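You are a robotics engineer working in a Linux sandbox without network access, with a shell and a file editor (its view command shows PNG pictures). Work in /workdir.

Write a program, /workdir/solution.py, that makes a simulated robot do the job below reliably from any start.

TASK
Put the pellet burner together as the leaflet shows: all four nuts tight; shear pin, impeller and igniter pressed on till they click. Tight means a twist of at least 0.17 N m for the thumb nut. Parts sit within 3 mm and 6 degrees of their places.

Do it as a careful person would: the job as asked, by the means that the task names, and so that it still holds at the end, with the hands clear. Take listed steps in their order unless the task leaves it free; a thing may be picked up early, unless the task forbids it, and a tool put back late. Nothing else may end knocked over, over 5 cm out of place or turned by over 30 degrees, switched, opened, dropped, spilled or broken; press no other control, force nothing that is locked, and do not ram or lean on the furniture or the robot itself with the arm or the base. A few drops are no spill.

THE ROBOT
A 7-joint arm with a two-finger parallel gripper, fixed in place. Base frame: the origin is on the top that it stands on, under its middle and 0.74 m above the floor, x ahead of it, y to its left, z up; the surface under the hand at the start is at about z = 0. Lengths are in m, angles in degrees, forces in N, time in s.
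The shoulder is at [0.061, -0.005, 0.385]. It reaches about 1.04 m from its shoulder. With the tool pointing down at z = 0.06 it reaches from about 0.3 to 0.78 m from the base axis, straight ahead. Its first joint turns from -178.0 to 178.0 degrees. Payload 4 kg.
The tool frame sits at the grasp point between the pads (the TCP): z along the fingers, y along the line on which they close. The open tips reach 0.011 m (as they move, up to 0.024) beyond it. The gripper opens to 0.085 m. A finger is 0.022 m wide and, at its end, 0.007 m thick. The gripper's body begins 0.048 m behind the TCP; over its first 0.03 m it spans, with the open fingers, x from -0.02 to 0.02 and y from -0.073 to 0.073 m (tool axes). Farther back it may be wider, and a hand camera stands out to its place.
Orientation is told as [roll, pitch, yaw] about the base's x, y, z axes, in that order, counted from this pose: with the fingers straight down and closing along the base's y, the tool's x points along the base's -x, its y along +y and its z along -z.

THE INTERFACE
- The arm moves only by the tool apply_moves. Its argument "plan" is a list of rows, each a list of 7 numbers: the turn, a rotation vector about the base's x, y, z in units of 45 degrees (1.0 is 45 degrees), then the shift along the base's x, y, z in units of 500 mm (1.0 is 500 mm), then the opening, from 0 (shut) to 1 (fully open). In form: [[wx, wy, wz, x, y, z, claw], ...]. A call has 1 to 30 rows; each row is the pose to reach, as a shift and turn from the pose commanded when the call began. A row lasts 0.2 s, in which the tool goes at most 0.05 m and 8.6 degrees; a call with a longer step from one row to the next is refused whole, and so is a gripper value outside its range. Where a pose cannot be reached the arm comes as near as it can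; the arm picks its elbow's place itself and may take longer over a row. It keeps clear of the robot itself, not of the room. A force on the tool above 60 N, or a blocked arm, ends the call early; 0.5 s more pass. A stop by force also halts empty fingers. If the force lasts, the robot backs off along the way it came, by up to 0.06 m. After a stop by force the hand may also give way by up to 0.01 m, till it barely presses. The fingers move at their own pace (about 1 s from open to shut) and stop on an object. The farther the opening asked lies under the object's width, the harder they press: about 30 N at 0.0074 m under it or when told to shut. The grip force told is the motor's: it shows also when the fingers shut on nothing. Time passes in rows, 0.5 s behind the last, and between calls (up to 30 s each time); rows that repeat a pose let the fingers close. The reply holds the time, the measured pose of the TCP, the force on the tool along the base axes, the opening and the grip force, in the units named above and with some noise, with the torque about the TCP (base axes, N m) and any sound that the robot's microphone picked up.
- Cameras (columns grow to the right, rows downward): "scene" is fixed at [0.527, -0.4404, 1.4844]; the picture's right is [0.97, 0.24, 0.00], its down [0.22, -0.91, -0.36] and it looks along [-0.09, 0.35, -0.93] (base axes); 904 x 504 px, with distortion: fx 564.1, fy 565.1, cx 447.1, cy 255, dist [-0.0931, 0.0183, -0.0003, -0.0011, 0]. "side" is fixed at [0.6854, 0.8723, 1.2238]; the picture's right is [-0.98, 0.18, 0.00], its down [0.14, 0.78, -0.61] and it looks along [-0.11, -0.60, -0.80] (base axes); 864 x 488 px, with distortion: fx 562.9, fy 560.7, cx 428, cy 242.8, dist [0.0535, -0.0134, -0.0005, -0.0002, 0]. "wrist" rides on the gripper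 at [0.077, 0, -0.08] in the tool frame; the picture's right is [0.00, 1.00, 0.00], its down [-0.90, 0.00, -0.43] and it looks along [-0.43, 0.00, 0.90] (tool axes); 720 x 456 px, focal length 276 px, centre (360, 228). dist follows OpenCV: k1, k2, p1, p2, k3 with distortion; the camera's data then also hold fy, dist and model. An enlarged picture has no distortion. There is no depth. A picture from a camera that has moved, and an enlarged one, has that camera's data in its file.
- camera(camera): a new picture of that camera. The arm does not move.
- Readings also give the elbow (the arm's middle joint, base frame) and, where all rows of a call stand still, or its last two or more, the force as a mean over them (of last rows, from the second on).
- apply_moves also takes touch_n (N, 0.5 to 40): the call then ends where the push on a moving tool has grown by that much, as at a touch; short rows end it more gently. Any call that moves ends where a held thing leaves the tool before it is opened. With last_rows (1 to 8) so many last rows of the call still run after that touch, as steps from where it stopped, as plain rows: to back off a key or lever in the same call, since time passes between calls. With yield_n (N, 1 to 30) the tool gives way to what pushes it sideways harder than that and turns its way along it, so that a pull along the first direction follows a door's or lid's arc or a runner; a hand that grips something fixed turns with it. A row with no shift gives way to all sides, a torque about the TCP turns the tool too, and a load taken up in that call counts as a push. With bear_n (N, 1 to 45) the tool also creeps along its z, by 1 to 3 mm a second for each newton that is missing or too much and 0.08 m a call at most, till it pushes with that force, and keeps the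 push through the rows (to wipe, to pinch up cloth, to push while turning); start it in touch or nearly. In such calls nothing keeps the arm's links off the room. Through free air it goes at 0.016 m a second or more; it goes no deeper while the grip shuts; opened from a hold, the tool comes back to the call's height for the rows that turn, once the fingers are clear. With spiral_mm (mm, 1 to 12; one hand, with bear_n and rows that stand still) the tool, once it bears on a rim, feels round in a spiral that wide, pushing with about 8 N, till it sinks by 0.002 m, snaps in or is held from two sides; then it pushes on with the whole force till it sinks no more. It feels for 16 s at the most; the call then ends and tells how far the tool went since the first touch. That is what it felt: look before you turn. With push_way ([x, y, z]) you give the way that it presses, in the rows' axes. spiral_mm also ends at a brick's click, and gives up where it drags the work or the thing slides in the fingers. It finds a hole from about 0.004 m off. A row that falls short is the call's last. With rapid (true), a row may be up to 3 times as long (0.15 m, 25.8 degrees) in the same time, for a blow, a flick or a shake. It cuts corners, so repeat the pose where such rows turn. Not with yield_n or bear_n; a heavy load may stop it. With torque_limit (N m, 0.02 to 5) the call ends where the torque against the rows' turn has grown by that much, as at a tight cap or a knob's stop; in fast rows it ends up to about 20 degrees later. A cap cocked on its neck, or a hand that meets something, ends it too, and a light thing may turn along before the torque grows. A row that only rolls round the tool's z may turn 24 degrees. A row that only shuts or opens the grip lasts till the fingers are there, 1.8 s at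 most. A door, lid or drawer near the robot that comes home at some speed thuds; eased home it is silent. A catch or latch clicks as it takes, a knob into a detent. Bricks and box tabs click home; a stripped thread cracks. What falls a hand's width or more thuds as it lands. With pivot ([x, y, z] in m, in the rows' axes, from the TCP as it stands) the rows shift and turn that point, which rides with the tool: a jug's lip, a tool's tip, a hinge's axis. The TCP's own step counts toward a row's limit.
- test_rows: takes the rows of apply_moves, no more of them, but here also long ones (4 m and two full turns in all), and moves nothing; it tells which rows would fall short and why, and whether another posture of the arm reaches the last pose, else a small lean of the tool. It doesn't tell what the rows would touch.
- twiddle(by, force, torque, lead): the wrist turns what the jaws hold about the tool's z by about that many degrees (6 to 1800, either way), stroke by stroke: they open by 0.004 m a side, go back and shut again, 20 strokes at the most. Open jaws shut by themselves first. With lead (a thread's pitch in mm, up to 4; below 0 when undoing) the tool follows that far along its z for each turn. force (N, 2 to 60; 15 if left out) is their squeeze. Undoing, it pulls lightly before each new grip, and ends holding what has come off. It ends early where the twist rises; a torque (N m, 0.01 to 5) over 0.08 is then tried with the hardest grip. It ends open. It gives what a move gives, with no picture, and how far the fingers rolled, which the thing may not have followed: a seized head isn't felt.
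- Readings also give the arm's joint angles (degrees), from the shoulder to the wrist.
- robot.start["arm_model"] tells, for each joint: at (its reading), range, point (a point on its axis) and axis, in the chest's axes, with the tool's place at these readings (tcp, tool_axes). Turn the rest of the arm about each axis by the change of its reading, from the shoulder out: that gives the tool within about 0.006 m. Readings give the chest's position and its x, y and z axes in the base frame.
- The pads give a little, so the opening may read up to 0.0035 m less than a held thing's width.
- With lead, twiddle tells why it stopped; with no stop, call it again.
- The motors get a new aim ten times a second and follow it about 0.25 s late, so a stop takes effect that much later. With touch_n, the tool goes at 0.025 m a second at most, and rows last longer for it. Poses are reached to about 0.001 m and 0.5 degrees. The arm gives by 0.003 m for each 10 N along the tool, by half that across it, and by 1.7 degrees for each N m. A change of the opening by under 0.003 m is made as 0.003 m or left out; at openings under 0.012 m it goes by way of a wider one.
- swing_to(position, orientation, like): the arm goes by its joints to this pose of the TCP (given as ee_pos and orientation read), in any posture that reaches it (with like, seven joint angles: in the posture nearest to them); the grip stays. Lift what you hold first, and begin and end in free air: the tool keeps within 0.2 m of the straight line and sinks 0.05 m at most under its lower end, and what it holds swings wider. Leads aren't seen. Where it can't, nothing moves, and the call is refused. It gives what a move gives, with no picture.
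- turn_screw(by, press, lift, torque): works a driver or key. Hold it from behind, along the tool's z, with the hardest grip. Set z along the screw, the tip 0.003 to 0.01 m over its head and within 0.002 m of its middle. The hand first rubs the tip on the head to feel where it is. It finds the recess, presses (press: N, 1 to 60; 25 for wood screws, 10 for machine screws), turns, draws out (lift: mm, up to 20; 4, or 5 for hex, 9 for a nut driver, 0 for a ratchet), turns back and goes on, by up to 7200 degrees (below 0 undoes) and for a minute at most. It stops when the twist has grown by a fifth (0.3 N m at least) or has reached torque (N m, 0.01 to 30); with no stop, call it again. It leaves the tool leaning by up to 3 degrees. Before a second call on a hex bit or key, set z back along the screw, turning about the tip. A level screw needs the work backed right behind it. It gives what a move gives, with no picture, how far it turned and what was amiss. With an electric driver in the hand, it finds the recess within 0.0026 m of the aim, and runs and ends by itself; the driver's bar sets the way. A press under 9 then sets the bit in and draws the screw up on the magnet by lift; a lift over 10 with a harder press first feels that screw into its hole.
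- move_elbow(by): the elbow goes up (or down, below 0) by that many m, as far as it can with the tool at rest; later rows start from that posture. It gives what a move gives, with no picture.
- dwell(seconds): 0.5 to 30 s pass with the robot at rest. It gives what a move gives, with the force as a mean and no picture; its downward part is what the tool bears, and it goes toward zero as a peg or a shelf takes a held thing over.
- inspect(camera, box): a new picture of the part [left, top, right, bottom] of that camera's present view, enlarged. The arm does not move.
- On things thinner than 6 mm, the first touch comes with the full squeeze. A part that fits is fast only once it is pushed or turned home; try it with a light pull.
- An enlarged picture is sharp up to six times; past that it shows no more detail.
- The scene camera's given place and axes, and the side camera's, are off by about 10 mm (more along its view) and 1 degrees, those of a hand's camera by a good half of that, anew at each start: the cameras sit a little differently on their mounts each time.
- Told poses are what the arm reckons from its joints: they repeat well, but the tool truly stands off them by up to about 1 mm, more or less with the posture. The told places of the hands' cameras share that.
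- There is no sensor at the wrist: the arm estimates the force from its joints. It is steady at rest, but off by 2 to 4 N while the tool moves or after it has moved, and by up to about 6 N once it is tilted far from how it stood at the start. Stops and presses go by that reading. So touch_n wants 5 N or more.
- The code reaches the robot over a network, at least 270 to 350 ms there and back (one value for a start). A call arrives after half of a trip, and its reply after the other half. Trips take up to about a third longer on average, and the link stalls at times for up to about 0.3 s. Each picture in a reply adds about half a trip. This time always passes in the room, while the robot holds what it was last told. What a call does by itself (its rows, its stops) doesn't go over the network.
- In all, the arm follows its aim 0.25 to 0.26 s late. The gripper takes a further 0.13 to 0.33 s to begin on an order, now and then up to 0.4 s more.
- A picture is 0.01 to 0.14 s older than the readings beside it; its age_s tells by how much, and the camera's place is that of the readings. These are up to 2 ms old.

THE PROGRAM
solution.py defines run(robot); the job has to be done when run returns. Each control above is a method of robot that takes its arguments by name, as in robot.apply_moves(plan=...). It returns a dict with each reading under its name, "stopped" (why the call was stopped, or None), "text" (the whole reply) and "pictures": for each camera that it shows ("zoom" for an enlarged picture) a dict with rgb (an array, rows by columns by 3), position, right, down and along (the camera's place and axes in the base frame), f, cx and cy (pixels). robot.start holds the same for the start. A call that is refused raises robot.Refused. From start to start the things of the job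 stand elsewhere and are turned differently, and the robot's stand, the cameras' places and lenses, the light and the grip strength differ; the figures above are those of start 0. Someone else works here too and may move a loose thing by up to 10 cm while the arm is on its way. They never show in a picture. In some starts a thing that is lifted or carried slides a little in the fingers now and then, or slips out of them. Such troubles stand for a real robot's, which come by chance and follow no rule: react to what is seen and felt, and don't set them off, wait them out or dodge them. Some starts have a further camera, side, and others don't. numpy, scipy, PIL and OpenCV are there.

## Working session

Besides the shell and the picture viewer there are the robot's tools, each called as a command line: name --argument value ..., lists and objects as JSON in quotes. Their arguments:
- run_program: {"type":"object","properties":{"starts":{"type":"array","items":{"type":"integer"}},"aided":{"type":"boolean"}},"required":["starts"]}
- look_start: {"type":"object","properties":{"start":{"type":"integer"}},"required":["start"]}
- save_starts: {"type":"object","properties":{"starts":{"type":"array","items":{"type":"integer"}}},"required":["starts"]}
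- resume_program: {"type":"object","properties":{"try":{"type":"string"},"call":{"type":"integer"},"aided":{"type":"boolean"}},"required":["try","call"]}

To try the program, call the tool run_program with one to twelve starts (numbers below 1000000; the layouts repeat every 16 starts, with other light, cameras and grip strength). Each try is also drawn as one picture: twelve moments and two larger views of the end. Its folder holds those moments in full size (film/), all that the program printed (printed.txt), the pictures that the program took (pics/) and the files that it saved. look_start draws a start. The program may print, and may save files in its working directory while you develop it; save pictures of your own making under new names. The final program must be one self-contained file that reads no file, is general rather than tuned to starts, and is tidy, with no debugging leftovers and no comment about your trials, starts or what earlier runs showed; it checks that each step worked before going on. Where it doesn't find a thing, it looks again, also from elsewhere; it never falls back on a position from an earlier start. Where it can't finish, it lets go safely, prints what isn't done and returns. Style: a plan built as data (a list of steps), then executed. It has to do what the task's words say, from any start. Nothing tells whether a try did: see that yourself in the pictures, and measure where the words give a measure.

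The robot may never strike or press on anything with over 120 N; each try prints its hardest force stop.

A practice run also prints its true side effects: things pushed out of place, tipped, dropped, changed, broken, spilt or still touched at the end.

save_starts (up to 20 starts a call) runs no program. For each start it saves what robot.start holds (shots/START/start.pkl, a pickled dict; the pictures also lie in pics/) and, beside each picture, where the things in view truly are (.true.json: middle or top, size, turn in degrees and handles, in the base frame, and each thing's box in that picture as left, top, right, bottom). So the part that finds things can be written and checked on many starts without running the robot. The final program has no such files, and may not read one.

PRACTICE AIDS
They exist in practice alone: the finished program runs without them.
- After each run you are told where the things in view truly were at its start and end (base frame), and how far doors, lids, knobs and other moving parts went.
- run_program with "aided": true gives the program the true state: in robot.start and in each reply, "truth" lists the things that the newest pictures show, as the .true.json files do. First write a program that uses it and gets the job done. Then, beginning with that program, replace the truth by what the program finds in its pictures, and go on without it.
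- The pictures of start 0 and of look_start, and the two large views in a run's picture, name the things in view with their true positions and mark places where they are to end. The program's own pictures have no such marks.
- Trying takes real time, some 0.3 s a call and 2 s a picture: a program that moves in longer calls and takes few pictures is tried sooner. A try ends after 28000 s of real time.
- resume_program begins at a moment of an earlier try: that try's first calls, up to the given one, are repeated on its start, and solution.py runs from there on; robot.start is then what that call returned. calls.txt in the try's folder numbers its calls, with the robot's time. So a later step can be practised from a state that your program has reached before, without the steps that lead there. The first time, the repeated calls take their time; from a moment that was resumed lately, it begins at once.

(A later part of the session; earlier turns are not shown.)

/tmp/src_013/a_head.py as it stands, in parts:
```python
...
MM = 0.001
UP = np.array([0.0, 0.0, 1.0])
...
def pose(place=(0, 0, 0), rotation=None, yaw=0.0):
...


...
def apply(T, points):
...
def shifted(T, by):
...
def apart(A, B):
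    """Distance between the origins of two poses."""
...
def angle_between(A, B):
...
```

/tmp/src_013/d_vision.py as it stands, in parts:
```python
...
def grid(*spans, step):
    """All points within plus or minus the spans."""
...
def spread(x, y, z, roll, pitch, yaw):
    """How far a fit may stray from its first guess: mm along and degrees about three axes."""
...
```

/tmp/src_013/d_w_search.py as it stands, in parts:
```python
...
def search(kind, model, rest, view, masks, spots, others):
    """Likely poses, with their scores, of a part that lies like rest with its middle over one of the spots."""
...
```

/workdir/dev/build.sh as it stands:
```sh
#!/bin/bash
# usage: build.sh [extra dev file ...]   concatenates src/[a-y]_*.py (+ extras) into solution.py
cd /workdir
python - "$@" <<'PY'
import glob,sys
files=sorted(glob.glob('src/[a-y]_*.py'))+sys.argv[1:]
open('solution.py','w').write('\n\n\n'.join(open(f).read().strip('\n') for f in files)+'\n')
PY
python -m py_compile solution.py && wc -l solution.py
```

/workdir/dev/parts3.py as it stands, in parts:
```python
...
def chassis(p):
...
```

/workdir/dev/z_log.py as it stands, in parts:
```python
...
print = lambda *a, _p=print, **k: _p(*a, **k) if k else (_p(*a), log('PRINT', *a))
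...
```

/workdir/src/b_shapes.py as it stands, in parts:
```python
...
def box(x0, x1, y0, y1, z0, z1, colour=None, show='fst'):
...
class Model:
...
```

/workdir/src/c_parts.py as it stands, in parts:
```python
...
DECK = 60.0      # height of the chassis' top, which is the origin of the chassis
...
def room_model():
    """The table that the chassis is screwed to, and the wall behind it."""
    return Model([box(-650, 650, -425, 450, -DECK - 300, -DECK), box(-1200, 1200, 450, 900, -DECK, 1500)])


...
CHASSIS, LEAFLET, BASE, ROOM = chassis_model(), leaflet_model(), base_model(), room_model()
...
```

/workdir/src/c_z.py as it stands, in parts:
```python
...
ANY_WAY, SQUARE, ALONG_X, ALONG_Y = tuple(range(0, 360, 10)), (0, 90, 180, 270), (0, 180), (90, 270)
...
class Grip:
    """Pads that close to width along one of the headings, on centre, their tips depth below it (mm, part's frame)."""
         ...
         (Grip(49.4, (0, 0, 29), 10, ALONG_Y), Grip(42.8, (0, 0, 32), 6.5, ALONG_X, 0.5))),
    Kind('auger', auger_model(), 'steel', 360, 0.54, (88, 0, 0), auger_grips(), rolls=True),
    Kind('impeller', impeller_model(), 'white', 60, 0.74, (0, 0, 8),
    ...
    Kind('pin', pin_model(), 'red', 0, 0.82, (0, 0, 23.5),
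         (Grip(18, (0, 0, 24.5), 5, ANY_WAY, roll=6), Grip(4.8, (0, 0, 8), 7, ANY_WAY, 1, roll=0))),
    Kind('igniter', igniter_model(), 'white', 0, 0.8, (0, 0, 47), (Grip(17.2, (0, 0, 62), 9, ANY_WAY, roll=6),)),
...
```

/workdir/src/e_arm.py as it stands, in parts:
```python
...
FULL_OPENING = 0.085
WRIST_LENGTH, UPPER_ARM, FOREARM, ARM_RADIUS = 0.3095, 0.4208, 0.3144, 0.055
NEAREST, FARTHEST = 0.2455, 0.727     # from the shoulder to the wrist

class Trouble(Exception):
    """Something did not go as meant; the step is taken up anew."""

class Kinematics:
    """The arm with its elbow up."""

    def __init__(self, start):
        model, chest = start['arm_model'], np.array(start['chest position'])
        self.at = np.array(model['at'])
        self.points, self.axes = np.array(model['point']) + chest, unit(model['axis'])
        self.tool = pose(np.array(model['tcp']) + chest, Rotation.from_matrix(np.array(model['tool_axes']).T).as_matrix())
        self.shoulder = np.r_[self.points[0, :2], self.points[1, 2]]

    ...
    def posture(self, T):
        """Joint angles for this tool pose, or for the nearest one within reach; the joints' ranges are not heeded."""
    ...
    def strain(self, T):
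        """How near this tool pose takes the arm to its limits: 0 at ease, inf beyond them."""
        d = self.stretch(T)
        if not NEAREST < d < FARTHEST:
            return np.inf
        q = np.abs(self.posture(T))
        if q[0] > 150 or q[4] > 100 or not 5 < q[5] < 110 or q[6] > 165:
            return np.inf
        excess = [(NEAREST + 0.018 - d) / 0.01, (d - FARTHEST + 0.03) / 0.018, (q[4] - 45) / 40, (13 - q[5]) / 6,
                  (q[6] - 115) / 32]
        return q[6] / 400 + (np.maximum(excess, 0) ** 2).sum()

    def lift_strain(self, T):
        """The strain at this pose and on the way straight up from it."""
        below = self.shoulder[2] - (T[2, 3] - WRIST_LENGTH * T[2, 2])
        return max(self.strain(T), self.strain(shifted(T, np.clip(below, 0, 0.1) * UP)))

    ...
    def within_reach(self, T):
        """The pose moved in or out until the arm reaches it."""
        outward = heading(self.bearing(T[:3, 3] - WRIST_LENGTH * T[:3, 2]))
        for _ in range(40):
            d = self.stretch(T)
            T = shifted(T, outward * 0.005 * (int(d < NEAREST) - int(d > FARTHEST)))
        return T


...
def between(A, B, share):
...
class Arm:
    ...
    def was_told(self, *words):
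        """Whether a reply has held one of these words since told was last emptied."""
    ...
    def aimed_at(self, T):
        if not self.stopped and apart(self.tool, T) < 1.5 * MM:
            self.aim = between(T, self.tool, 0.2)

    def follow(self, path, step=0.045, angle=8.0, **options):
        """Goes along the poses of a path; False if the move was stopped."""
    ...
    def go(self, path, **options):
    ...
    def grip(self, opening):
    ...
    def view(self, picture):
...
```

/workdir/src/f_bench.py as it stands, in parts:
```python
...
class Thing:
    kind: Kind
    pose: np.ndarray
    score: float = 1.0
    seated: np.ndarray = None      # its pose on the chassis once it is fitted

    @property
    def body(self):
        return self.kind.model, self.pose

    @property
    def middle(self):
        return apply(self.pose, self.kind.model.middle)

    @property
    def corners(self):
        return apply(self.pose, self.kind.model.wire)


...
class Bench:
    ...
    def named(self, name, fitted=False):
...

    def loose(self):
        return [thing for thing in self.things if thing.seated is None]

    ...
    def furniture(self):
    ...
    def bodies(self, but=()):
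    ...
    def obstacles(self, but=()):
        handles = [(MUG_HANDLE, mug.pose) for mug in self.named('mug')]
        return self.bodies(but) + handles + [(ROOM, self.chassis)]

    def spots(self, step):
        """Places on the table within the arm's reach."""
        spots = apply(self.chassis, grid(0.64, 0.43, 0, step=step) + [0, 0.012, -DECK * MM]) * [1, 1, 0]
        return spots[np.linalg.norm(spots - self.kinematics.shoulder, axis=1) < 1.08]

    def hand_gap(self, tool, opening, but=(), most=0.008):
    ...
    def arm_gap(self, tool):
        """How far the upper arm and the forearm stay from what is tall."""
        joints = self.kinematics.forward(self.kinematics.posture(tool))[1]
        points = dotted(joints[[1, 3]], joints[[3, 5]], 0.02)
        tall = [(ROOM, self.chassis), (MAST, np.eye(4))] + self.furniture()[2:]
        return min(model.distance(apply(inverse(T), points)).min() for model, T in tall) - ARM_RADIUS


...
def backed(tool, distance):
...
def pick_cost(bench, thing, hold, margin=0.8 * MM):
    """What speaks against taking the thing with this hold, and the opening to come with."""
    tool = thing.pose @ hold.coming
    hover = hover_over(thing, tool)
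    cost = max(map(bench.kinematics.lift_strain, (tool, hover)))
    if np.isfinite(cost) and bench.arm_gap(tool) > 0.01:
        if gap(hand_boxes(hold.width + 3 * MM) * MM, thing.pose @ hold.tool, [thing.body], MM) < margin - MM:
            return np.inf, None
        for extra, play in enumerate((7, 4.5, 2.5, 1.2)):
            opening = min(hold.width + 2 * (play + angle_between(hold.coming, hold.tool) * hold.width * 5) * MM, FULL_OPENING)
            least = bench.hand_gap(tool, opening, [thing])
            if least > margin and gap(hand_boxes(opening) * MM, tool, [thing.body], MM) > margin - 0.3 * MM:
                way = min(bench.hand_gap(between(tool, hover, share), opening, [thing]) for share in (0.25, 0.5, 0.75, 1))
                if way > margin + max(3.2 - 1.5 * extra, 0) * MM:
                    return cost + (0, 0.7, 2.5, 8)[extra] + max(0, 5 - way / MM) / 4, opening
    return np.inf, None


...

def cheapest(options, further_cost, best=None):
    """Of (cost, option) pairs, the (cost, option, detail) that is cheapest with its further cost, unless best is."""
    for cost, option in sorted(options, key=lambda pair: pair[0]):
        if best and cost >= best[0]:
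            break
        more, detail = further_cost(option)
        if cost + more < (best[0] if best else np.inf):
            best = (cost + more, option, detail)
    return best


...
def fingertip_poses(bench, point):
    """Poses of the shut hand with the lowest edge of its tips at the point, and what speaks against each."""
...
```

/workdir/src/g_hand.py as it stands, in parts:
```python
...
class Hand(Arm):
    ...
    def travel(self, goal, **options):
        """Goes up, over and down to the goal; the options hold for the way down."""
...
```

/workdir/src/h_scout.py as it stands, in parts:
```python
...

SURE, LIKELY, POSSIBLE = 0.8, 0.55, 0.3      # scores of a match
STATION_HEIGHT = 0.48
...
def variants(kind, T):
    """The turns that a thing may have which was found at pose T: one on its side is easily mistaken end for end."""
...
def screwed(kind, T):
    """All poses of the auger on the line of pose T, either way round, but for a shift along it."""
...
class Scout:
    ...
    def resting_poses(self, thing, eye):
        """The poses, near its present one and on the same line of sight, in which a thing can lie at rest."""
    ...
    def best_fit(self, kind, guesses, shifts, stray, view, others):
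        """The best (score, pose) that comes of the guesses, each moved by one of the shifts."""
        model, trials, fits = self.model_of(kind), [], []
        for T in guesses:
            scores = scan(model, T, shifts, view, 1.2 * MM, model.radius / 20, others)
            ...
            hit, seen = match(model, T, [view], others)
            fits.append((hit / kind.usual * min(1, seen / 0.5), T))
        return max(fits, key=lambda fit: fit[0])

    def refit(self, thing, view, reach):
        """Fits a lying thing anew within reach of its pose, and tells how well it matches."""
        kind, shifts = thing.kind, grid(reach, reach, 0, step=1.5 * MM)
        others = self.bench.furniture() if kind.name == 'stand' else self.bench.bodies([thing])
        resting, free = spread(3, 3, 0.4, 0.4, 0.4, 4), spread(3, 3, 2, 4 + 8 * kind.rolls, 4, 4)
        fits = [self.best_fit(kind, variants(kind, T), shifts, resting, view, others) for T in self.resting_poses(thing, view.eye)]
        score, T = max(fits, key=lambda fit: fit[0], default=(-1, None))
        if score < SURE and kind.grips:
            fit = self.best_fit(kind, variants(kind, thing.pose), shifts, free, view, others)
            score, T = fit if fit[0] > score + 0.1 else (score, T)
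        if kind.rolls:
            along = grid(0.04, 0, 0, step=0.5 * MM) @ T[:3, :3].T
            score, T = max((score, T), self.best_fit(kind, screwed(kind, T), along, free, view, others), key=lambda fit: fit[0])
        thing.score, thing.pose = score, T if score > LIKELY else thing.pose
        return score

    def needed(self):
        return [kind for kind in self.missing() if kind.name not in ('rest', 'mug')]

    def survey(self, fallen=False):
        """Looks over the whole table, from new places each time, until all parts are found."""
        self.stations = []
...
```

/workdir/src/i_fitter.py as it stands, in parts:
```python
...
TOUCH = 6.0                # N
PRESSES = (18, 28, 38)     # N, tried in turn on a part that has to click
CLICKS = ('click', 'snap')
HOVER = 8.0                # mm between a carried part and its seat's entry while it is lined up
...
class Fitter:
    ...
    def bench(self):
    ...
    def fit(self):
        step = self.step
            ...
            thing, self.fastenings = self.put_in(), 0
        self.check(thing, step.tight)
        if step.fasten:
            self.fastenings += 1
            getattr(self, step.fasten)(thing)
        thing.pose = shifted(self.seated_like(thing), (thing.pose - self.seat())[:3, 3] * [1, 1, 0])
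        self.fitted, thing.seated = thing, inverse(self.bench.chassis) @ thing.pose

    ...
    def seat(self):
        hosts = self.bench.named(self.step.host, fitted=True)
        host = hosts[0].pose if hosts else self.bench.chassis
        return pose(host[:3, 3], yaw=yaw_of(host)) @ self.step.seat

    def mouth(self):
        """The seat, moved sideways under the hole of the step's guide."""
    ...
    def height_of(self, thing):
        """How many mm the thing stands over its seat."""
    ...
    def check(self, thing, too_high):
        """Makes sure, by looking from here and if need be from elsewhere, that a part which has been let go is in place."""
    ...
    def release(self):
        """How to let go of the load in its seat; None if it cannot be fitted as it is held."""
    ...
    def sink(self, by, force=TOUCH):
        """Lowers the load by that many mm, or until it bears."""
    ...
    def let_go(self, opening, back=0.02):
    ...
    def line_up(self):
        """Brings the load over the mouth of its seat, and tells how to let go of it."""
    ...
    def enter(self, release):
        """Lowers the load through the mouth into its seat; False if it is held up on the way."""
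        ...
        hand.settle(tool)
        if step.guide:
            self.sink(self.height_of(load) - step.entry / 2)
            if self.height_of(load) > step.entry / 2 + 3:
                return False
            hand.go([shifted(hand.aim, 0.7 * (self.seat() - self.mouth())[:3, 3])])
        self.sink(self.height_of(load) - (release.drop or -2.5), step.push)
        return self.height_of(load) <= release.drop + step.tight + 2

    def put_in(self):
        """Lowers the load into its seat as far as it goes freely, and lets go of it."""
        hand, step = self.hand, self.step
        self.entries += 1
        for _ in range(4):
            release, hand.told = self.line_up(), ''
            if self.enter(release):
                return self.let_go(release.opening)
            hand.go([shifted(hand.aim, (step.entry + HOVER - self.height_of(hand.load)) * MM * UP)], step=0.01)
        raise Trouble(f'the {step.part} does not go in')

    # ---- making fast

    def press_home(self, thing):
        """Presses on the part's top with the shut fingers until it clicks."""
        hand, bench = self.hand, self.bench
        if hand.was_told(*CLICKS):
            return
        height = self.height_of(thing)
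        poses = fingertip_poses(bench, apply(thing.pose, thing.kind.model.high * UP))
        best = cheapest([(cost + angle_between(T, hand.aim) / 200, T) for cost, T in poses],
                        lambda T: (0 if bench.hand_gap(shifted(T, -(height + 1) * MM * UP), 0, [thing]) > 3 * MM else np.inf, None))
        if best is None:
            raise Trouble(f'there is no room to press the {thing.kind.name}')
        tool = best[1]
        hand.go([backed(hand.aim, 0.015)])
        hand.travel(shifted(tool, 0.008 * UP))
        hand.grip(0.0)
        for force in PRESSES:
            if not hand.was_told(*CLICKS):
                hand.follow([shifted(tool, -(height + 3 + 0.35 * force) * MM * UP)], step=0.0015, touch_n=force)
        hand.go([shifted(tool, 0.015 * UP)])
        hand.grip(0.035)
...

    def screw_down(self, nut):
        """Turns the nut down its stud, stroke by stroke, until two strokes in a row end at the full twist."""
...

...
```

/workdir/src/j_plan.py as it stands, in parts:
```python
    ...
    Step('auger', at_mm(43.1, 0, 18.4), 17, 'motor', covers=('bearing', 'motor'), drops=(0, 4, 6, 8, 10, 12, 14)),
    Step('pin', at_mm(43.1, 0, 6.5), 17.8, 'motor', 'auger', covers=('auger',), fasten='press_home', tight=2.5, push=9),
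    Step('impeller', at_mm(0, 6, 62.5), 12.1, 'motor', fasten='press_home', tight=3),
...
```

```bash
cd /workdir; free -m; dev/build.sh >/dev/null; cd dev; timeout 560 python refit_test.py pin '016*' 2>&1 | awk '{print}' | cut -c1-150 | sort -k17,17n | awk 'NR%1==0' | head -120
```

```text
               total        used        free      shared  buff/cache   available
Mem:            3984         299        3732          13         153        3685
Swap:              0           0           0
016_start10:142:refit    before   4.2 yaw     0 after   0.4 [-0.3 -0.2 -0.1] yaw  -165 tilt   90/92 score 0.94 cpu 0.2
016_start3:262:refit     before   0.5 yaw     0 after   0.5 [-0.3  0.4 -0.2] yaw    -0 tilt   90/92 score 1.14 cpu 0.2
016_start3:341:refit     before  14.8 yaw     0 after   0.4 [ 0.3 -0.2 -0. ] yaw    -7 tilt   90/92 score 1.10 cpu 0.2
016_start3:353:refit     before  16.1 yaw     0 after   0.2 [-0.1  0.1 -0.1] yaw     1 tilt   90/92 score 1.05 cpu 0.2
016_start3:366:refit     before  15.2 yaw     0 after   1.0 [-0.5  0.9 -0.1] yaw    -2 tilt   90/92 score 1.13 cpu 0.2
016_start3:378:refit     before  14.1 yaw     0 after   0.6 [-0.   0.6 -0.2] yaw     0 tilt   90/92 score 1.09 cpu 0.2
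016_start3:388:refit     before  15.2 yaw     0 after   0.8 [-0.5  0.6 -0.1] yaw     2 tilt   90/92 score 1.11 cpu 0.2
016_start3:394:refit     before  18.0 yaw     0 after   0.3 [-0.1  0.2 -0.1] yaw  -146 tilt   90/92 score 1.01 cpu 0.2
016_start3:432:refit     before  14.8 yaw     0 after   0.2 [-0.2 -0.1 -0.1] yaw    -2 tilt   90/92 score 1.13 cpu 0.2
016_start3:438:refit     before  17.9 yaw     0 after   0.2 [-0.   0.1 -0.1] yaw   -67 tilt   90/92 score 1.02 cpu 0.2
016_start3:444:refit     before  14.2 yaw     0 after   0.2 [-0.1  0.1 -0.2] yaw     0 tilt   90/92 score 1.09 cpu 0.2
016_start3:493:refit     before   0.7 yaw     0 after   0.7 [-0.2 -0.6 -0.1] yaw     6 tilt   90/92 score 1.05 cpu 0.2
016_start3:499:refit     before   0.5 yaw     0 after   0.5 [-0.4  0.3 -0.1] yaw    -7 tilt   90/92 score 1.08 cpu 0.2
016_start3:512:refit     before   0.4 yaw     0 after   0.4 [-0.3  0.  -0.2] yaw    -8 tilt   90/92 score 1.13 cpu 0.2
016_start3:531:refit     before   0.6 yaw     0 after   0.6 [-0.3 -0.5 -0.1] yaw     8 tilt   90/92 score 1.07 cpu 0.2
016_start3:547:refit     before   0.5 yaw     0 after   0.5 [-0.4 -0.1 -0.2] yaw     2 tilt   90/92 score 1.06 cpu 0.2
016_start3:552:refit     before   2.9 yaw     0 after  12.8 [12.6 -1.6 -0.1] yaw   176 tilt   90/92 score 0.61 cpu 0.3
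016_start3:565:refit     before   0.7 yaw     0 after   0.7 [-0.1  0.6 -0.2] yaw     1 tilt   90/92 score 1.03 cpu 0.2
016_start3:609:refit     before   3.6 yaw     0 after  13.5 [13.4  0.2 -0.1] yaw  -101 tilt   90/92 score 0.62 cpu 0.3
016_start3:622:refit     before   0.2 yaw     0 after   0.2 [-0.1  0.  -0.2] yaw     7 tilt   90/92 score 1.05 cpu 0.2
016_start3:641:refit     before   0.9 yaw     0 after   0.8 [-0.3  0.8 -0.1] yaw     0 tilt   90/92 score 1.04 cpu 0.2
016_start3:647:refit     before   0.6 yaw     0 after   0.6 [ 0.3  0.5 -0. ] yaw    -0 tilt   90/92 score 1.05 cpu 0.2
016_start3:660:refit     before   0.9 yaw     0 after   0.9 [0.5 0.8 0.1] yaw    -2 tilt   90/92 score 1.07 cpu 0.2
016_start3:723:refit     before   0.5 yaw     0 after   0.5 [-0.1  0.5 -0.2] yaw     0 tilt   90/92 score 1.10 cpu 0.2
016_start3:736:refit     before   0.7 yaw     0 after   0.7 [-0.3  0.6 -0.2] yaw     0 tilt   90/92 score 1.12 cpu 0.2
016_start3:761:refit     before   3.3 yaw     0 after  13.1 [11.2 -6.7 -0.1] yaw    73 tilt   90/92 score 0.59 cpu 0.4
016_start5:185:refit     before   1.4 yaw     0 after   1.3 [ 1.3 -0.2  0. ] yaw    -2 tilt   90/92 score 1.00 cpu 0.2
016_start5:196:refit     before   2.7 yaw     0 after   0.7 [ 0.6 -0.3 -0. ] yaw   178 tilt   90/92 score 1.10 cpu 0.2
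016_start3:480:refit     before   2.8 yaw     0 after  12.7 [11.9 -4.3 -0. ] yaw   179 tilt   90/92 score 0.56 cpu 0.3
016_start3:518:refit     before   3.2 yaw     0 after  13.0 [13.  -0.3  0. ] yaw  -169 tilt   90/92 score 0.59 cpu 0.3
016_start3:742:refit     before   2.8 yaw     0 after  12.7 [12.7  0.8 -0. ] yaw    65 tilt   90/92 score 0.60 cpu 0.4
016_start3:268:refit     before   2.7 yaw     0 after  12.3 [12.3 -0.   0. ] yaw   -33 tilt   90/92 score 0.61 cpu 0.3
016_start3:628:refit     before   3.2 yaw     0 after  13.0 [10.8 -7.1 -0. ] yaw  -172 tilt   90/92 score 0.61 cpu 0.3
016_start3:685:refit     before   3.1 yaw     0 after  13.0 [13.  -0.2 -0. ] yaw  -174 tilt   90/92 score 0.63 cpu 0.4
016_start3:755:refit     before   0.5 yaw     0 after   0.5 [ 0.4  0.2 -0.2] yaw    -0 tilt   90/92 score 0.97 cpu 0.2
016_start3:323:refit     before  17.9 yaw     0 after   0.3 [ 0.   0.3 -0.1] yaw    -2 tilt   90/92 score 1.01 cpu 0.2
016_start3:372:refit     before  17.9 yaw     0 after   0.6 [ 0.   0.6 -0.1] yaw   -60 tilt   90/92 score 1.01 cpu 0.2
016_start3:698:refit     before   0.6 yaw     0 after   0.6 [ 0.6  0.2 -0.1] yaw     4 tilt   90/92 score 1.01 cpu 0.2
016_start3:347:refit     before  17.5 yaw     0 after   0.5 [ 0.   0.5 -0.2] yaw  -170 tilt   90/92 score 1.02 cpu 0.2
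016_start3:704:refit     before   0.9 yaw     0 after   0.8 [ 0.8 -0.2 -0.1] yaw    -3 tilt   90/92 score 1.02 cpu 0.2
016_start3:460:refit     before  17.6 yaw     0 after   0.4 [ 0.3 -0.3 -0.1] yaw  -161 tilt   90/92 score 1.03 cpu 0.2
016_start3:416:refit     before  17.5 yaw     0 after   0.5 [ 0.5 -0.1 -0.1] yaw   105 tilt   90/92 score 1.04 cpu 0.2
016_start3:243:refit     before   0.8 yaw     0 after   0.7 [ 0.2  0.7 -0.1] yaw     0 tilt   90/92 score 1.06 cpu 0.2
016_start3:328:refit     before   4.7 yaw     0 after   0.4 [ 0.4  0.1 -0.1] yaw   157 tilt   90/92 score 1.07 cpu 0.2
016_start5:210:refit     before   1.6 yaw     0 after   1.6 [ 1.5 -0.5 -0.1] yaw    -2 tilt   90/92 score 1.07 cpu 0.2
016_start3:474:refit     before   0.7 yaw     0 after   0.7 [ 0.1  0.7 -0.2] yaw     2 tilt   90/92 score 1.08 cpu 0.2
016_start3:584:refit     before   0.3 yaw     0 after   0.3 [ 0.3 -0.1 -0.1] yaw    25 tilt   90/92 score 1.08 cpu 0.2
016_start3:590:refit     before   0.3 yaw     0 after   0.3 [ 0.2  0.3 -0.1] yaw     1 tilt   90/92 score 1.08 cpu 0.2
016_start5:216:refit     before   1.3 yaw     0 after   1.3 [ 1.1 -0.7 -0.1] yaw    17 tilt   90/92 score 1.08 cpu 0.2
016_start3:249:refit     before   0.5 yaw     0 after   0.5 [0.5 0.2 0. ] yaw    -0 tilt   90/92 score 1.09 cpu 0.2
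016_start3:466:refit     before  13.2 yaw     0 after   0.8 [ 0.8 -0.1 -0.1] yaw     1 tilt   90/92 score 1.09 cpu 0.2
016_start3:717:refit     before   0.5 yaw     0 after   0.5 [ 0.   0.5 -0.1] yaw    -0 tilt   90/92 score 1.09 cpu 0.2
016_start3:400:refit     before  13.9 yaw     0 after   0.7 [ 0.2  0.6 -0.2] yaw     2 tilt   90/92 score 1.10 cpu 0.2
016_start3:422:refit     before  13.7 yaw     0 after   0.5 [ 0.3 -0.3 -0.2] yaw     1 tilt   90/92 score 1.10 cpu 0.2
016_start3:603:refit     before   0.8 yaw     0 after   0.8 [ 0.3  0.7 -0.2] yaw    -5 tilt   90/92 score 1.10 cpu 0.2
016_start3:571:refit     before   3.3 yaw     0 after   0.6 [ 0.6 -0.2 -0.2] yaw  -175 tilt   90/92 score 1.11 cpu 0.2
016_start3:679:refit     before   0.3 yaw     0 after   0.3 [ 0.2  0.1 -0.2] yaw    -4 tilt   90/92 score 1.11 cpu 0.2
016_start3:410:refit     before  14.5 yaw     0 after   0.3 [ 0.3  0.1 -0.1] yaw     3 tilt   90/92 score 1.12 cpu 0.2
016_start3:454:refit     before  14.8 yaw     0 after   0.1 [-0.1 -0.1 -0. ] yaw     1 tilt   90/92 score 1.12 cpu 0.3
016_start3:666:refit     before   0.5 yaw     0 after   0.5 [ 0.2  0.4 -0.2] yaw    -8 tilt   90/92 score 1.13 cpu 0.2
016_start5:232:refit     before   0.9 yaw     0 after   0.9 [ 0.8 -0.4 -0.2] yaw     0 tilt   90/92 score 1.13 cpu 0.2
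016_start3:292:refit     before   1.0 yaw     0 after   1.0 [ 0.3  0.9 -0.4] yaw    -1 tilt  180/180 score 1.14 cpu 0.1
016_start5:238:refit     before   2.7 yaw     0 after   0.8 [ 0.6 -0.5  0.1] yaw  -180 tilt   90/92 score 1.14 cpu 0.2
```

```bash
cd /workdir; cat dev/joint.py | head -60; grep -h "] refit" runs/01[2-6]*/log.txt | grep "vs-truth" | python -c "
import sys,re,collections
import numpy as np
d=collections.defaultdict(list)
for l in sys.stdin:
    m=re.search(r'refit (\w+) ([-\d.]+) .*vs-truth \[([^\]]*)\]',l)
    e=np.linalg.norm([float(x) for x in m.group(3).split()])
    d[m.group(1)].append((float(m.group(2)),e))
for k,v in d.items():
    v=np.array(v); g=v[v[:,1]<2.6,0]; b=v[v[:,1]>=2.6,0]
    print(k,len(g),'good',np.sort(g)[:6],'bad',np.sort(b)[::-1][:6])
"; grep -h "] check sits" runs/01[2-6]*/log.txt | awk '{print $5,$6}' | sort | awk '{a[$1]=a[$1]" "$2} END{for(k in a) print k,a[k]}'
```

```text
"""development: joint fit of shape parameters over logged refit / sits pictures"""
import sys; sys.path.insert(0,'/workdir/dev')
from lib import *
def picmap(run):
    calls=[l.split() for l in open(f'/workdir/runs/{run}/calls.txt')]
    pc=[int(c[0]) for c in calls if len(c)>3 and c[3] in('inspect','camera')]
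    pics=[p for p in sorted(glob.glob(f'/workdir/runs/{run}/pics/*.png'),key=lambda p:int(os.path.basename(p).split('_')[0])) if not os.path.basename(p).startswith('000')]
    return dict(zip(pc,pics))
def parse_pose(s):
    x,y,z,r,yaw=re.search(r'\((\S+) (\S+) (\S+) \| \[(.*?)\] (\S+)\)',s).groups()
    r=[*map(float,r.split())]
    if len(r)==2: r=r+[min(np.arange(-130,130,0.25),key=lambda c:abs(yaw_of(pose(rotation=turn(r+[c]))))+abs(c)/1000) if np.hypot(*r)>8 else 0]
    return pose(np.array([x,y,z],float)*MM,turn([0,0,float(yaw)])@turn(r))
def collect(name,runs=None,least=0.7,with_truth=False):
    out=[]
    for d in runs or sorted(glob.glob('/workdir/runs/01*')):
        run=os.path.basename(d)
        if not os.path.exists(f'/workdir/runs/{run}/log.txt'): continue
        try: mount,ch=runmount(run)
        except Exception: continue
        pm=picmap(run); w=0.085
        for l in open(f'/workdir/runs/{run}/log.txt'):
            m=re.match(r'\[(\d+) ',l)
            if not m: continue
            n=int(m.group(1)); ww=re.search(r' w (\d+\.\d) g ',l)
            if ww: w=float(ww.group(1))*MM
            m=re.search(rf'(refit|sits) {name} (?:True )?(\d\.\d+)',l)
            if m and float(m.group(2))>least and n in pm:
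                T=parse_pose(l); T=ch@T if m.group(1)=='sits' else T
                tr=re.search(r'vs-truth \[(.*?)\] yaw (\S+) tilt (\S+)',l)
                tr=tr and (apply(T,KINDS[name].model.middle)-np.array(tr[1].split(),float)*MM,yaw_of(T)-float(tr[2]),float(tr[3]))
                out.append([View(loadpic(pm[n]),mount,w),T,f'{run}:{n}:{m.group(1)}',ch]+[tr]*with_truth)
    return out
def esamples(model,T,view,gap,others):
    eye,e=apply(inverse(T),view.eye),model.edges
    f1,f2=(((eye-e[:,:3])*e[:,k:k+3]).sum(1)>0 for k in(6,9)); ok=np.where(e[:,12]>0,f1!=f2,f1|f2)
    a,b=(view.project(apply(T,e[:,k:k+3])) for k in(0,3)); L=np.linalg.norm(a-b,axis=1)
    n=np.where(ok,np.clip(np.round(L/gap),1,400),0).astype(int); ix=np.repeat(np.arange(len(e)),n); t=np.concatenate([(np.arange(k)+.5)/k for k in n if k])
    P=e[ix,:3]+(e[ix,3:6]-e[ix,:3])*t[:,None]; ok=~model.hides(eye,P)&view.sees(apply(T,P),others); d=unit(b-a)[ix]
    return ix[ok],t[ok],np.c_[-d[ok,1],d[ok,0]]
def joint(build,par,free,data,reaches=(2,1.5,1,0.8,0.6,0.6),stray=spread(3,3,0.5,0.5,0.5,3),others=lambda d:()):
    par=dict(par); p0=dict(par); T0=[d[1] for d in data]
    for R in reaches:
        model=build(par); de=[(build({**par,k:par[k]+0.01}).edges[:,:6]-model.edges[:,:6])/0.01 for k in free]
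        rows=[]; N=len(free)+6*len(data)
        for i,d in enumerate(data):
            v,T=d[:2]; ix,t,nr=esamples(model,T,v,4,others(d)); e=model.edges
            P=apply(T,e[ix,:3]+(e[ix,3:6]-e[ix,:3])*t[:,None]); uv=v.project(P); depth=v.local(P)[:,2]; px=v.pixel(apply(T,model.middle))
            off,clear=find_edges(v,uv,nr,max(R*MM/px,1.8)); lat=np.c_[nr,-((uv-v.centre)/v.f*nr).sum(1)]@v.camera[:3,:3].T
            J=np.zeros((len(P),N))
            for k,D in enumerate(de): J[:,k]=(((D[ix,:3]+(D[ix,3:]-D[ix,:3])*t[:,None])@T[:3,:3].T)*lat).sum(1)
            J[:,len(free)+6*i:len(free)+6*i+6]=np.hstack([lat,np.cross(P-apply(T,model.middle),lat)])
            rows.append((J,off*depth/v.f,clear/(0.15*MM+0.2*depth/v.f)**2*0.1))
        J,miss,w=(np.concatenate(c) for c in zip(*rows))
        stiff=np.r_[np.full(len(free),1/2**2),np.tile(1/stray**2,len(data))]
        strain=np.r_[[par[k]-p0[k] for k in free],np.concatenate([np.r_[apply(d[1],model.middle)-apply(G,model.middle),np.radians(turn_of(d[1]@inverse(G)))] for d,G in zip(data,T0)])]
        s=robust_solve(J,miss,w,0.4*R*MM,stiff,strain)
        for k,x in zip(free,s): par[k]+=x
        for i,d in enumerate(data):
            x=s[len(free)+6*i:][:6]; d[1]=shifted(turned(d[1],np.degrees(x[3:]),apply(d[1],model.middle)),x[:3])
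pot 19 good [1.01 1.02 1.04 1.06 1.08 1.08] bad [0.1]
bearing 20 good [0.92 1.07 1.1  1.1  1.12 1.12] bad []
motor 19 good [0.92 0.93 1.01 1.01 1.01 1.01] bad []
auger 47 good [0.98 1.13 1.19 1.25 1.27 1.29] bad [1.08 1.05 1.05 1.03 0.97 0.95]
impeller 28 good [0.9  0.95 1.07 1.08 1.08 1.09] bad [1.15 1.09 0.2 ]
fan 13 good [1.07 1.17 1.17 1.21 1.22 1.24] bad [0.05]
nut 42 good [0.93 0.98 1.06 1.11 1.11 1.11] bad [0.84 0.82 0.73 0.63 0.38 0.22]
guard 9 good [0.89 1.17 1.17 1.17 1.18 1.19] bad []
pin 76 good [0.49 0.5  0.67 0.69 0.7  0.71] bad [1.29 1.16 1.14 1.   0.99 0.97]
cover 7 good [0.96 0.97 0.97 1.01 1.01 1.02] bad []
funnel 3 good [1.   1.   1.01] bad []
igniter 1 good [1.22] bad []
spreader 2 good [1.04 1.08] bad [1.11 0.07]
guard  1.18 1.19
funnel  0.86
fan  1.04 1.06
nut  1.13 1.15 1.16 1.16 1.17 1.18 1.19 1.20 1.20
spreader  1.09
motor  0.92 0.95 0.96 1.05 1.06 1.09 1.09 1.10 1.12
auger  1.18 1.20 1.20 1.21 1.22 1.25 1.30 1.32 1.43 1.49
pot  1.05 1.06 1.08 1.09 1.09 1.10
pin  0.92 0.93 1.30
bearing  0.59 1.03 1.09 1.10 1.12 1.18 1.20 1.21 1.21
igniter  1.19 1.35
impeller  1.12 1.15 1.15 1.15 1.19 1.20 1.21 1.23
cover  0.97
```

```bash
cd /workdir; cat dev/ed.sh; cp -r src /tmp/src_bak_016; dev/ed.sh <<'E'
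# ---- arm
sub('src/e_arm.py', "NEAREST, FARTHEST = 0.2455, 0.727     # from the shoulder to the wrist", "NEAREST, FARTHEST = 0.244, 0.731      # from the shoulder to the wrist")
sub('src/e_arm.py', '''class Kinematics:
''', '''def steep(room):
    """A cost that rises as room shrinks from 1 to 0, so that plans keep some of it for what comes out differently."""
    return 8 * max(0.0, 1 - room) if room > 0 else np.inf


class Kinematics:
''')
cut('src/e_arm.py', "        q = np.abs(self.posture(T))\n", "    def lift_strain", '''        q = np.abs(self.posture(T))
        rooms = [(d - NEAREST) / 0.006, (FARTHEST - d) / 0.005, (150 - q[0]) / 3, (100 - q[4]) / 4, (q[5] - 3) / 2,
                 (113 - q[5]) / 3, (170 - q[6]) / 5]
        excess = [(0.2635 - d) / 0.01, (d - 0.697) / 0.018, (q[4] - 45) / 40, (13 - q[5]) / 6, (q[6] - 115) / 32]
        return steep(min(rooms)) + q[6] / 400 + (np.maximum(excess, 0) ** 2).sum()

''')
sub('src/e_arm.py', "int(d < NEAREST) - int(d > FARTHEST)", "int(d < NEAREST + 0.004) - int(d > FARTHEST - 0.004)")
sub('src/e_arm.py', '''        if not self.stopped and apart(self.tool, T) < 1.5 * MM:
            self.aim = between(T, self.tool, 0.2)
''', '''        if not self.stopped and np.linalg.norm(self.force) > 9:
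            self.aim = T
        elif not self.stopped and apart(self.tool, T) < 1.5 * MM:
            self.aim = between(T, self.tool, 0.2)
''')
# ---- bench
sub('src/c_parts.py', "    return Model([box(-650, 650, -425, 450, -DECK - 300, -DECK), box(-1200, 1200, 450, 900, -DECK, 1500)])",
    "    return Model([box(-650, 650, -425, 450, -300, 0), box(-1200, 1200, 450, 900, 0, 1500)])")
sub('src/f_bench.py', '''    def loose(self):''', '''    @property
    def table(self):
        return shifted(self.chassis, -self.chassis[2, 3] * UP)

    def loose(self):''')
sub('src/f_bench.py', "handles + [(ROOM, self.chassis)]", "handles + [(ROOM, self.table)]")
sub('src/f_bench.py', "tall = [(ROOM, self.chassis), ", "tall = [(ROOM, self.table), ")
sub('src/f_bench.py', "apply(self.chassis, grid(0.64, 0.43, 0, step=step) + [0, 0.012, -DECK * MM]) * [1, 1, 0]", "apply(self.table, grid(0.64, 0.43, 0, step=step) + [0, 0.012, 0])")
cut('src/f_bench.py', "    if np.isfinite(cost) and bench.arm_gap(tool) > 0.01:\n        down =", "def cheapest", '''    if np.isinf(cost) or bench.arm_gap(tool) < 0.01:
        return np.inf, None
    down, best = min(bench.hand_gap(T, width, [thing]) for T in coming), (np.inf, None)
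    for extra, play in enumerate((5, 2.5) if down > -MM else ()):
        if cost + 0.7 * extra < best[0]:
            opening = min(width + 2 * play * MM, FULL_OPENING)
            least = min(down, *(bench.hand_gap(backed(tool, back), opening, [thing]) for back in (0, 0.015, 0.04))) / MM
            total = cost + 0.7 * extra + max(0, 4 - least) ** 2 / 7 + steep((least + 1) / 2)
            best = (total, opening) if total < best[0] else best
    return best


''')
# ---- kinds
sub('src/c_z.py', "Grip(18, (0, 0, 24.5), 5, ANY_WAY, roll=6)", "Grip(18, (0, 0, 25.5), 4.5, ANY_WAY, roll=6)")
sub('src/c_z.py', "'steel', 360, 0.54, (88", "'steel', 360, 0.62, (88")
# ---- scout
sub('src/h_scout.py', "SURE, LIKELY, POSSIBLE = 0.8, 0.55, 0.3", "SURE, LIKELY, POSSIBLE = 0.8, 0.62, 0.3")
cut('src/h_scout.py', "    def refit(self", "    def needed", '''    def refit(self, thing, view, reach):
        """Fits a lying thing anew within about reach of its pose, and tells how well it matches."""
        kind, fits = thing.kind, [(-1, None)]
        others = self.bench.furniture() if kind.name == 'stand' else self.bench.bodies([thing])
        resting, free = spread(3, 3, 0.4, 0.4, 0.4, 4), spread(3, 3, 2, 4 + 8 * kind.rolls, 4, 4)
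        for span in (reach, 2 * reach):
            shifts = grid(span, span, 0, step=1.5 * MM)
            for T in self.resting_poses(thing, view.eye) if max(fit[0] for fit in fits) < SURE else ():
                fits.append(self.best_fit(kind, variants(kind, T), shifts, resting, view, others))
        score, T = max(fits, key=lambda fit: fit[0])
        if score < SURE and kind.grips:
            other_score, other = self.best_fit(kind, variants(kind, thing.pose), shifts, free, view, others)
            if other_score > score + 0.1 and apply(other, kind.model.wire)[:, 2].min() > -3 * MM:
                score, T = other_score, other
        if kind.rolls and T is not None:
            along = grid(0.04, 0, 0, step=0.5 * MM) @ T[:3, :3].T
            score, T = max((score, T), self.best_fit(kind, screwed(kind, T), along, free, view, others), key=lambda fit: fit[0])
        thing.score, thing.pose = score, T if score > LIKELY else thing.pose
        return score

''')
E
grep -n "ROOM\b" src/*.py dev/*.py | grep -v TRAVEL_ROOM
```

```text
#!/bin/bash
# runs an edit script from stdin
cd /workdir/dev; (echo "from sub import *"; cat) | python -
src/c_parts.py:151:CHASSIS, LEAFLET, BASE, ROOM = chassis_model(), leaflet_model(), base_model(), room_model()
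src/f_bench.py:77:        return self.bodies(but) + handles + [(ROOM, self.table)]
src/f_bench.py:91:        tall = [(ROOM, self.table), (MAST, np.eye(4))] + self.furniture()[2:]
```

```bash
cd /workdir; dev/ed.sh <<'E'
cut('src/h_scout.py', "            fits.append((hit / kind.usual * min(1, seen / 0.5), T))", "    def needed", '''            sunk = max(0.0, -2 - apply(T, model.wire)[:, 2].min() / MM)
            fits.append((hit / kind.usual * min(1, seen / 0.5) - sunk / 12, T))
        return max(fits, key=lambda fit: fit[0])

    def fit_near(self, thing, view, reach):
        """The best (score, pose) of a lying thing within reach of its present pose."""
        kind, shifts = thing.kind, grid(reach, reach, 0, step=1.5 * MM)
        others = self.bench.furniture() if kind.name == 'stand' else self.bench.bodies([thing])
        resting, free = spread(3, 3, 0.4, 0.4, 0.4, 4), spread(3, 3, 2, 4 + 8 * kind.rolls, 4, 4)
        fits = [self.best_fit(kind, variants(kind, T), shifts, resting, view, others) for T in self.resting_poses(thing, view.eye)]
        score, T = max(fits, key=lambda fit: fit[0], default=(-np.inf, None))
        if score < SURE and kind.grips:
            fit = self.best_fit(kind, variants(kind, thing.pose), shifts, free, view, others)
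            score, T = fit if fit[0] > score + 0.1 else (score, T)
        if kind.rolls:
            along = grid(0.04, 0, 0, step=0.5 * MM) @ T[:3, :3].T
            score, T = max((score, T), self.best_fit(kind, screwed(kind, T), along, free, view, others), key=lambda fit: fit[0])
        return score, T

    def refit(self, thing, view, reach):
        """Fits a lying thing anew within about reach of its pose, and tells how well it matches."""
        score, T = self.fit_near(thing, view, reach)
        if score < SURE:
            score, T = max((score, T), self.fit_near(thing, view, 2 * reach), key=lambda fit: fit[0])
        thing.score, thing.pose = score, T if score > LIKELY else thing.pose
        return score

''')
# ---- fitter
sub('src/i_fitter.py', "PRESSES = (18, 28, 38)     #", "PRESSES = (22, 31, 40)     #")
cut('src/i_fitter.py', "        self.check(thing, step.tight)\n        if step.fasten:", "        thing.pose = shifted(self.seated_like", '''        if not self.clicked():
            self.check(thing, step.tight)
            if step.fasten:
                self.fastenings += 1
                getattr(self, step.fasten)(thing)
''')
sub('src/i_fitter.py', '''        hosts = self.bench.named(self.step.host, fitted=True)
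        host = hosts[0].pose if hosts else self.bench.chassis
''', '''        hosts = self.bench.named(self.step.host, fitted=True)
        host = hosts[0].pose if hosts else self.bench.chassis
''')
cut('src/i_fitter.py', "        if step.guide:\n            self.sink(", "    def screw_down", '''        if step.guide:
            self.sink(self.height_of(load) - step.entry + 7, step.push)
            if self.height_of(load) > step.entry - 2.5:
                return False
            hand.go([shifted(hand.aim, 0.7 * (self.seat() - self.mouth())[:3, 3])])
        self.sink(self.height_of(load) - (release.drop or -2.5), step.push)
        return self.height_of(load) <= release.drop + step.tight + 2

    def put_in(self):
        """Lowers the load into its seat, pushes it home if it is one that clicks, and lets go of it."""
        hand, step = self.hand, self.step
        self.entries += 1
        for _ in range(4):
            release, hand.told = self.line_up(), ''
            if self.enter(release):
                if step.fasten == 'press_home':
                    self.push_down(shifted(hand.aim, -self.height_of(hand.load) * MM * UP))
                return self.let_go(release.opening)
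            hand.go([shifted(hand.aim, (step.entry + HOVER - self.height_of(hand.load)) * MM * UP)], step=0.01)
        raise Trouble(f'the {step.part} does not go in')

    # ---- making fast

    def clicked(self):
        return self.step.fasten == 'press_home' and self.entries > 0 and self.hand.was_told(*CLICKS)

    def push_down(self, home):
        """Pushes, harder each time, until there is a click; with the part home, the tool is at that pose."""
        hand = self.hand
        for force in PRESSES:
            if not self.clicked():
                if hand.follow([shifted(home, -(3 + 0.55 * force) * MM * UP)], step=0.0015, touch_n=force):
                    hand.follow([hand.tool])

    def press_home(self, thing):
        """Presses on the part's top with the shut fingers until it clicks."""
        hand, bench, down = self.hand, self.bench, -self.height_of(thing) * MM * UP
        poses = fingertip_poses(bench, apply(thing.pose, thing.kind.model.high * UP))
        best = cheapest([(cost + angle_between(T, hand.aim) / 200, T) for cost, T in poses],
                        lambda T: (0 if bench.hand_gap(shifted(T, down), 0, [thing]) > 3 * MM else np.inf, None))
        if best is None:
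            raise Trouble(f'there is no room to press the {thing.kind.name}')
        tool = best[1]
        hand.go([backed(hand.aim, 0.015)])
        hand.travel(shifted(tool, 0.008 * UP))
        hand.grip(0.0)
        self.push_down(shifted(tool, down))
        hand.go([shifted(tool, 0.015 * UP)])
        hand.grip(0.035)
        if not self.clicked():
            raise Trouble(f'the {thing.kind.name} does not click')

''')
sub('src/j_plan.py', "fasten='press_home', tight=2.5, push=9)", "fasten='press_home', tight=6.5, push=9)")
E
sed -n '/def screw_down/,$p' src/i_fitter.py
```

```text
    def screw_down(self, nut):
        """Turns the nut down its stud, stroke by stroke, until two strokes in a row end at the full twist."""
        hand, stroke = self.hand, best_stroke(self.bench, nut)
        width, angle = nut.kind.grips[0].width * MM, 15 * (len(stroke) - 1)
        height, sunk, stops = self.height_of(nut), 0.0, 0
        hand.travel(backed(stroke[0], 0.03))
        hand.grip(width + STROKE_PLAY)
        self.reach_in(backed(stroke[0], 0.03), stroke[0])
        while stops < 2 and sunk < height + 3:
            poses = [shifted(T, -min(sunk, height + 0.5) * MM * UP) for T in stroke]
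            if angle_between(hand.aim, poses[0]) > 2:
                hand.go(poses[int(angle_between(hand.aim, poses[0]) / 15 + 0.5)::-1], angle=self.pace(stroke))
            hand.grip(0.0)
            near = sunk > height - 1.2
            whole = hand.follow(poses[1:], angle=4 if near else self.pace(stroke), torque_limit=TIGHT)
            turned_by = angle_between(hand.tool, poses[0])
            stops = 0 if whole else stops + 1 if turned_by < 40 else 1
            sunk += PITCH * turned_by / 360
            hand.grip(width + STROKE_PLAY)
        hand.go([backed(hand.aim, 0.025)])
        nut.pose = shifted(nut.pose, -min(sunk, height) * MM * UP)
        if stops < 2:
            raise Trouble('the nut does not come tight')
        if sunk < height - 1.5:
            self.check(nut, 0)

    @staticmethod
    def pace(stroke):
        return 22 if tool_tilt(stroke[0]) < 1 else 8
```

```bash
cd /workdir; grep -B8 -A6 REFUSED runs/016_start1/log.txt runs/016_start4/log.txt | cut -c1-330 | head -60
```

```text
runs/016_start1/log.txt-[385 803s]    . apply_moves 1  p [ 341.9 -193.1  100.7] F [-3.  1. -1.] Mz 0.10 w 24.8 g 42 q [-36  38  -1 127   3  14  73]  mean force: [-1.68, 0.05, -0.85]
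runs/016_start1/log.txt-[386 806s]    . apply_moves 7 {'torque_limit': 0.27} p [ 343.1 -191.2  100.4] F [-1.  6. -2.] Mz 0.05 w 24.8 g 42 q [ -6  44  40 128 -62  31 -14]  
runs/016_start1/log.txt-[387 808s]    . apply_moves 1  p [ 343.2 -191.3  100.4] F [-0.  1. -2.] Mz 0.01 w 33.5 g 0 q [ -6  44  40 128 -62  31 -14]  mean force: [-0.49, 1.7, -1.78]
runs/016_start1/log.txt-[388 810s]    . apply_moves 7  p [ 342.5 -195.    99.6] F [-2.  1. -1.] Mz 0.02 w 33.5 g 0 q [-37  39  -2 127   6  14  70]  
runs/016_start1/log.txt-[389 812s]    . apply_moves 1  p [ 341.2 -193.8   99.4] F [-2.  3. -0.] Mz 0.02 w 23.0 g 42 q [-37  39  -2 127   6  14  70]  mean force: [-1.97, 1.99, -0.51]
runs/016_start1/log.txt-[390 819s]    . apply_moves 30 {'torque_limit': 0.27} p [ 342.3 -190.3   99.1] F [-4.  6.  2.] Mz 0.05 w 23.0 g 42 q [-18  40  22 127 -45  21   1]  
runs/016_start1/log.txt-[391 822s]    . apply_moves 8 {'torque_limit': 0.27} p [ 343.7 -190.2   99. ] F [-2. 10. -2.] Mz -0.09 w 23.0 g 42 q [-12  42  30 127 -54  25 -22]  
runs/016_start1/log.txt-[392 823s]    . apply_moves 1  p [ 343.8 -190.2   99. ] F [-3.  0. -2.] Mz -0.06 w 33.8 g 0 q [-12  42  31 127 -54  25 -22]  mean force: [-3.2, 0.48, -1.49]
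runs/016_start1/log.txt:[392 823s] REFUSED apply_moves row 1 steps farther than a row can; nothing moved
runs/016_start1/log.txt-[392 823s] PRINT nut: apply_moves was refused: row 1 steps farther than a row can; nothing moved
runs/016_start1/log.txt-[392 823s] FIT nut snap 392
runs/016_start1/log.txt-[393 823s] check sits nut 1.19 (112.0 44.7 4.5 | [-0.1  0.2] 139.3) d[-0.22  0.26  1.42] r[-0.1  -0.08 -0.  ] vs-truth [1.43 0.33 0.  ] yaw 0 tilt 0 
runs/016_start1/log.txt-[394 826s]    . apply_moves 2  p [ 344.3 -196.1  159.3] F [-1. -0. -2.] Mz 0.01 w 33.8 g 0 q [ -4  34  42 126 -42  34 -32]  
runs/016_start1/log.txt-[395 832s]    . swing_to   p [ 342.4 -192.5  158.1] F [-0.  1. -1.] Mz 0.05 w 33.8 g 0 q [-34  29   0 125   0  26  75]  
runs/016_start1/log.txt-[396 833s]    . apply_moves 1  p [ 343.3 -190.9  129.9] F [-1.  1. -1.] Mz 0.22 w 33.8 g 0 q [-35  34  -1 126   0  20  75]  
```

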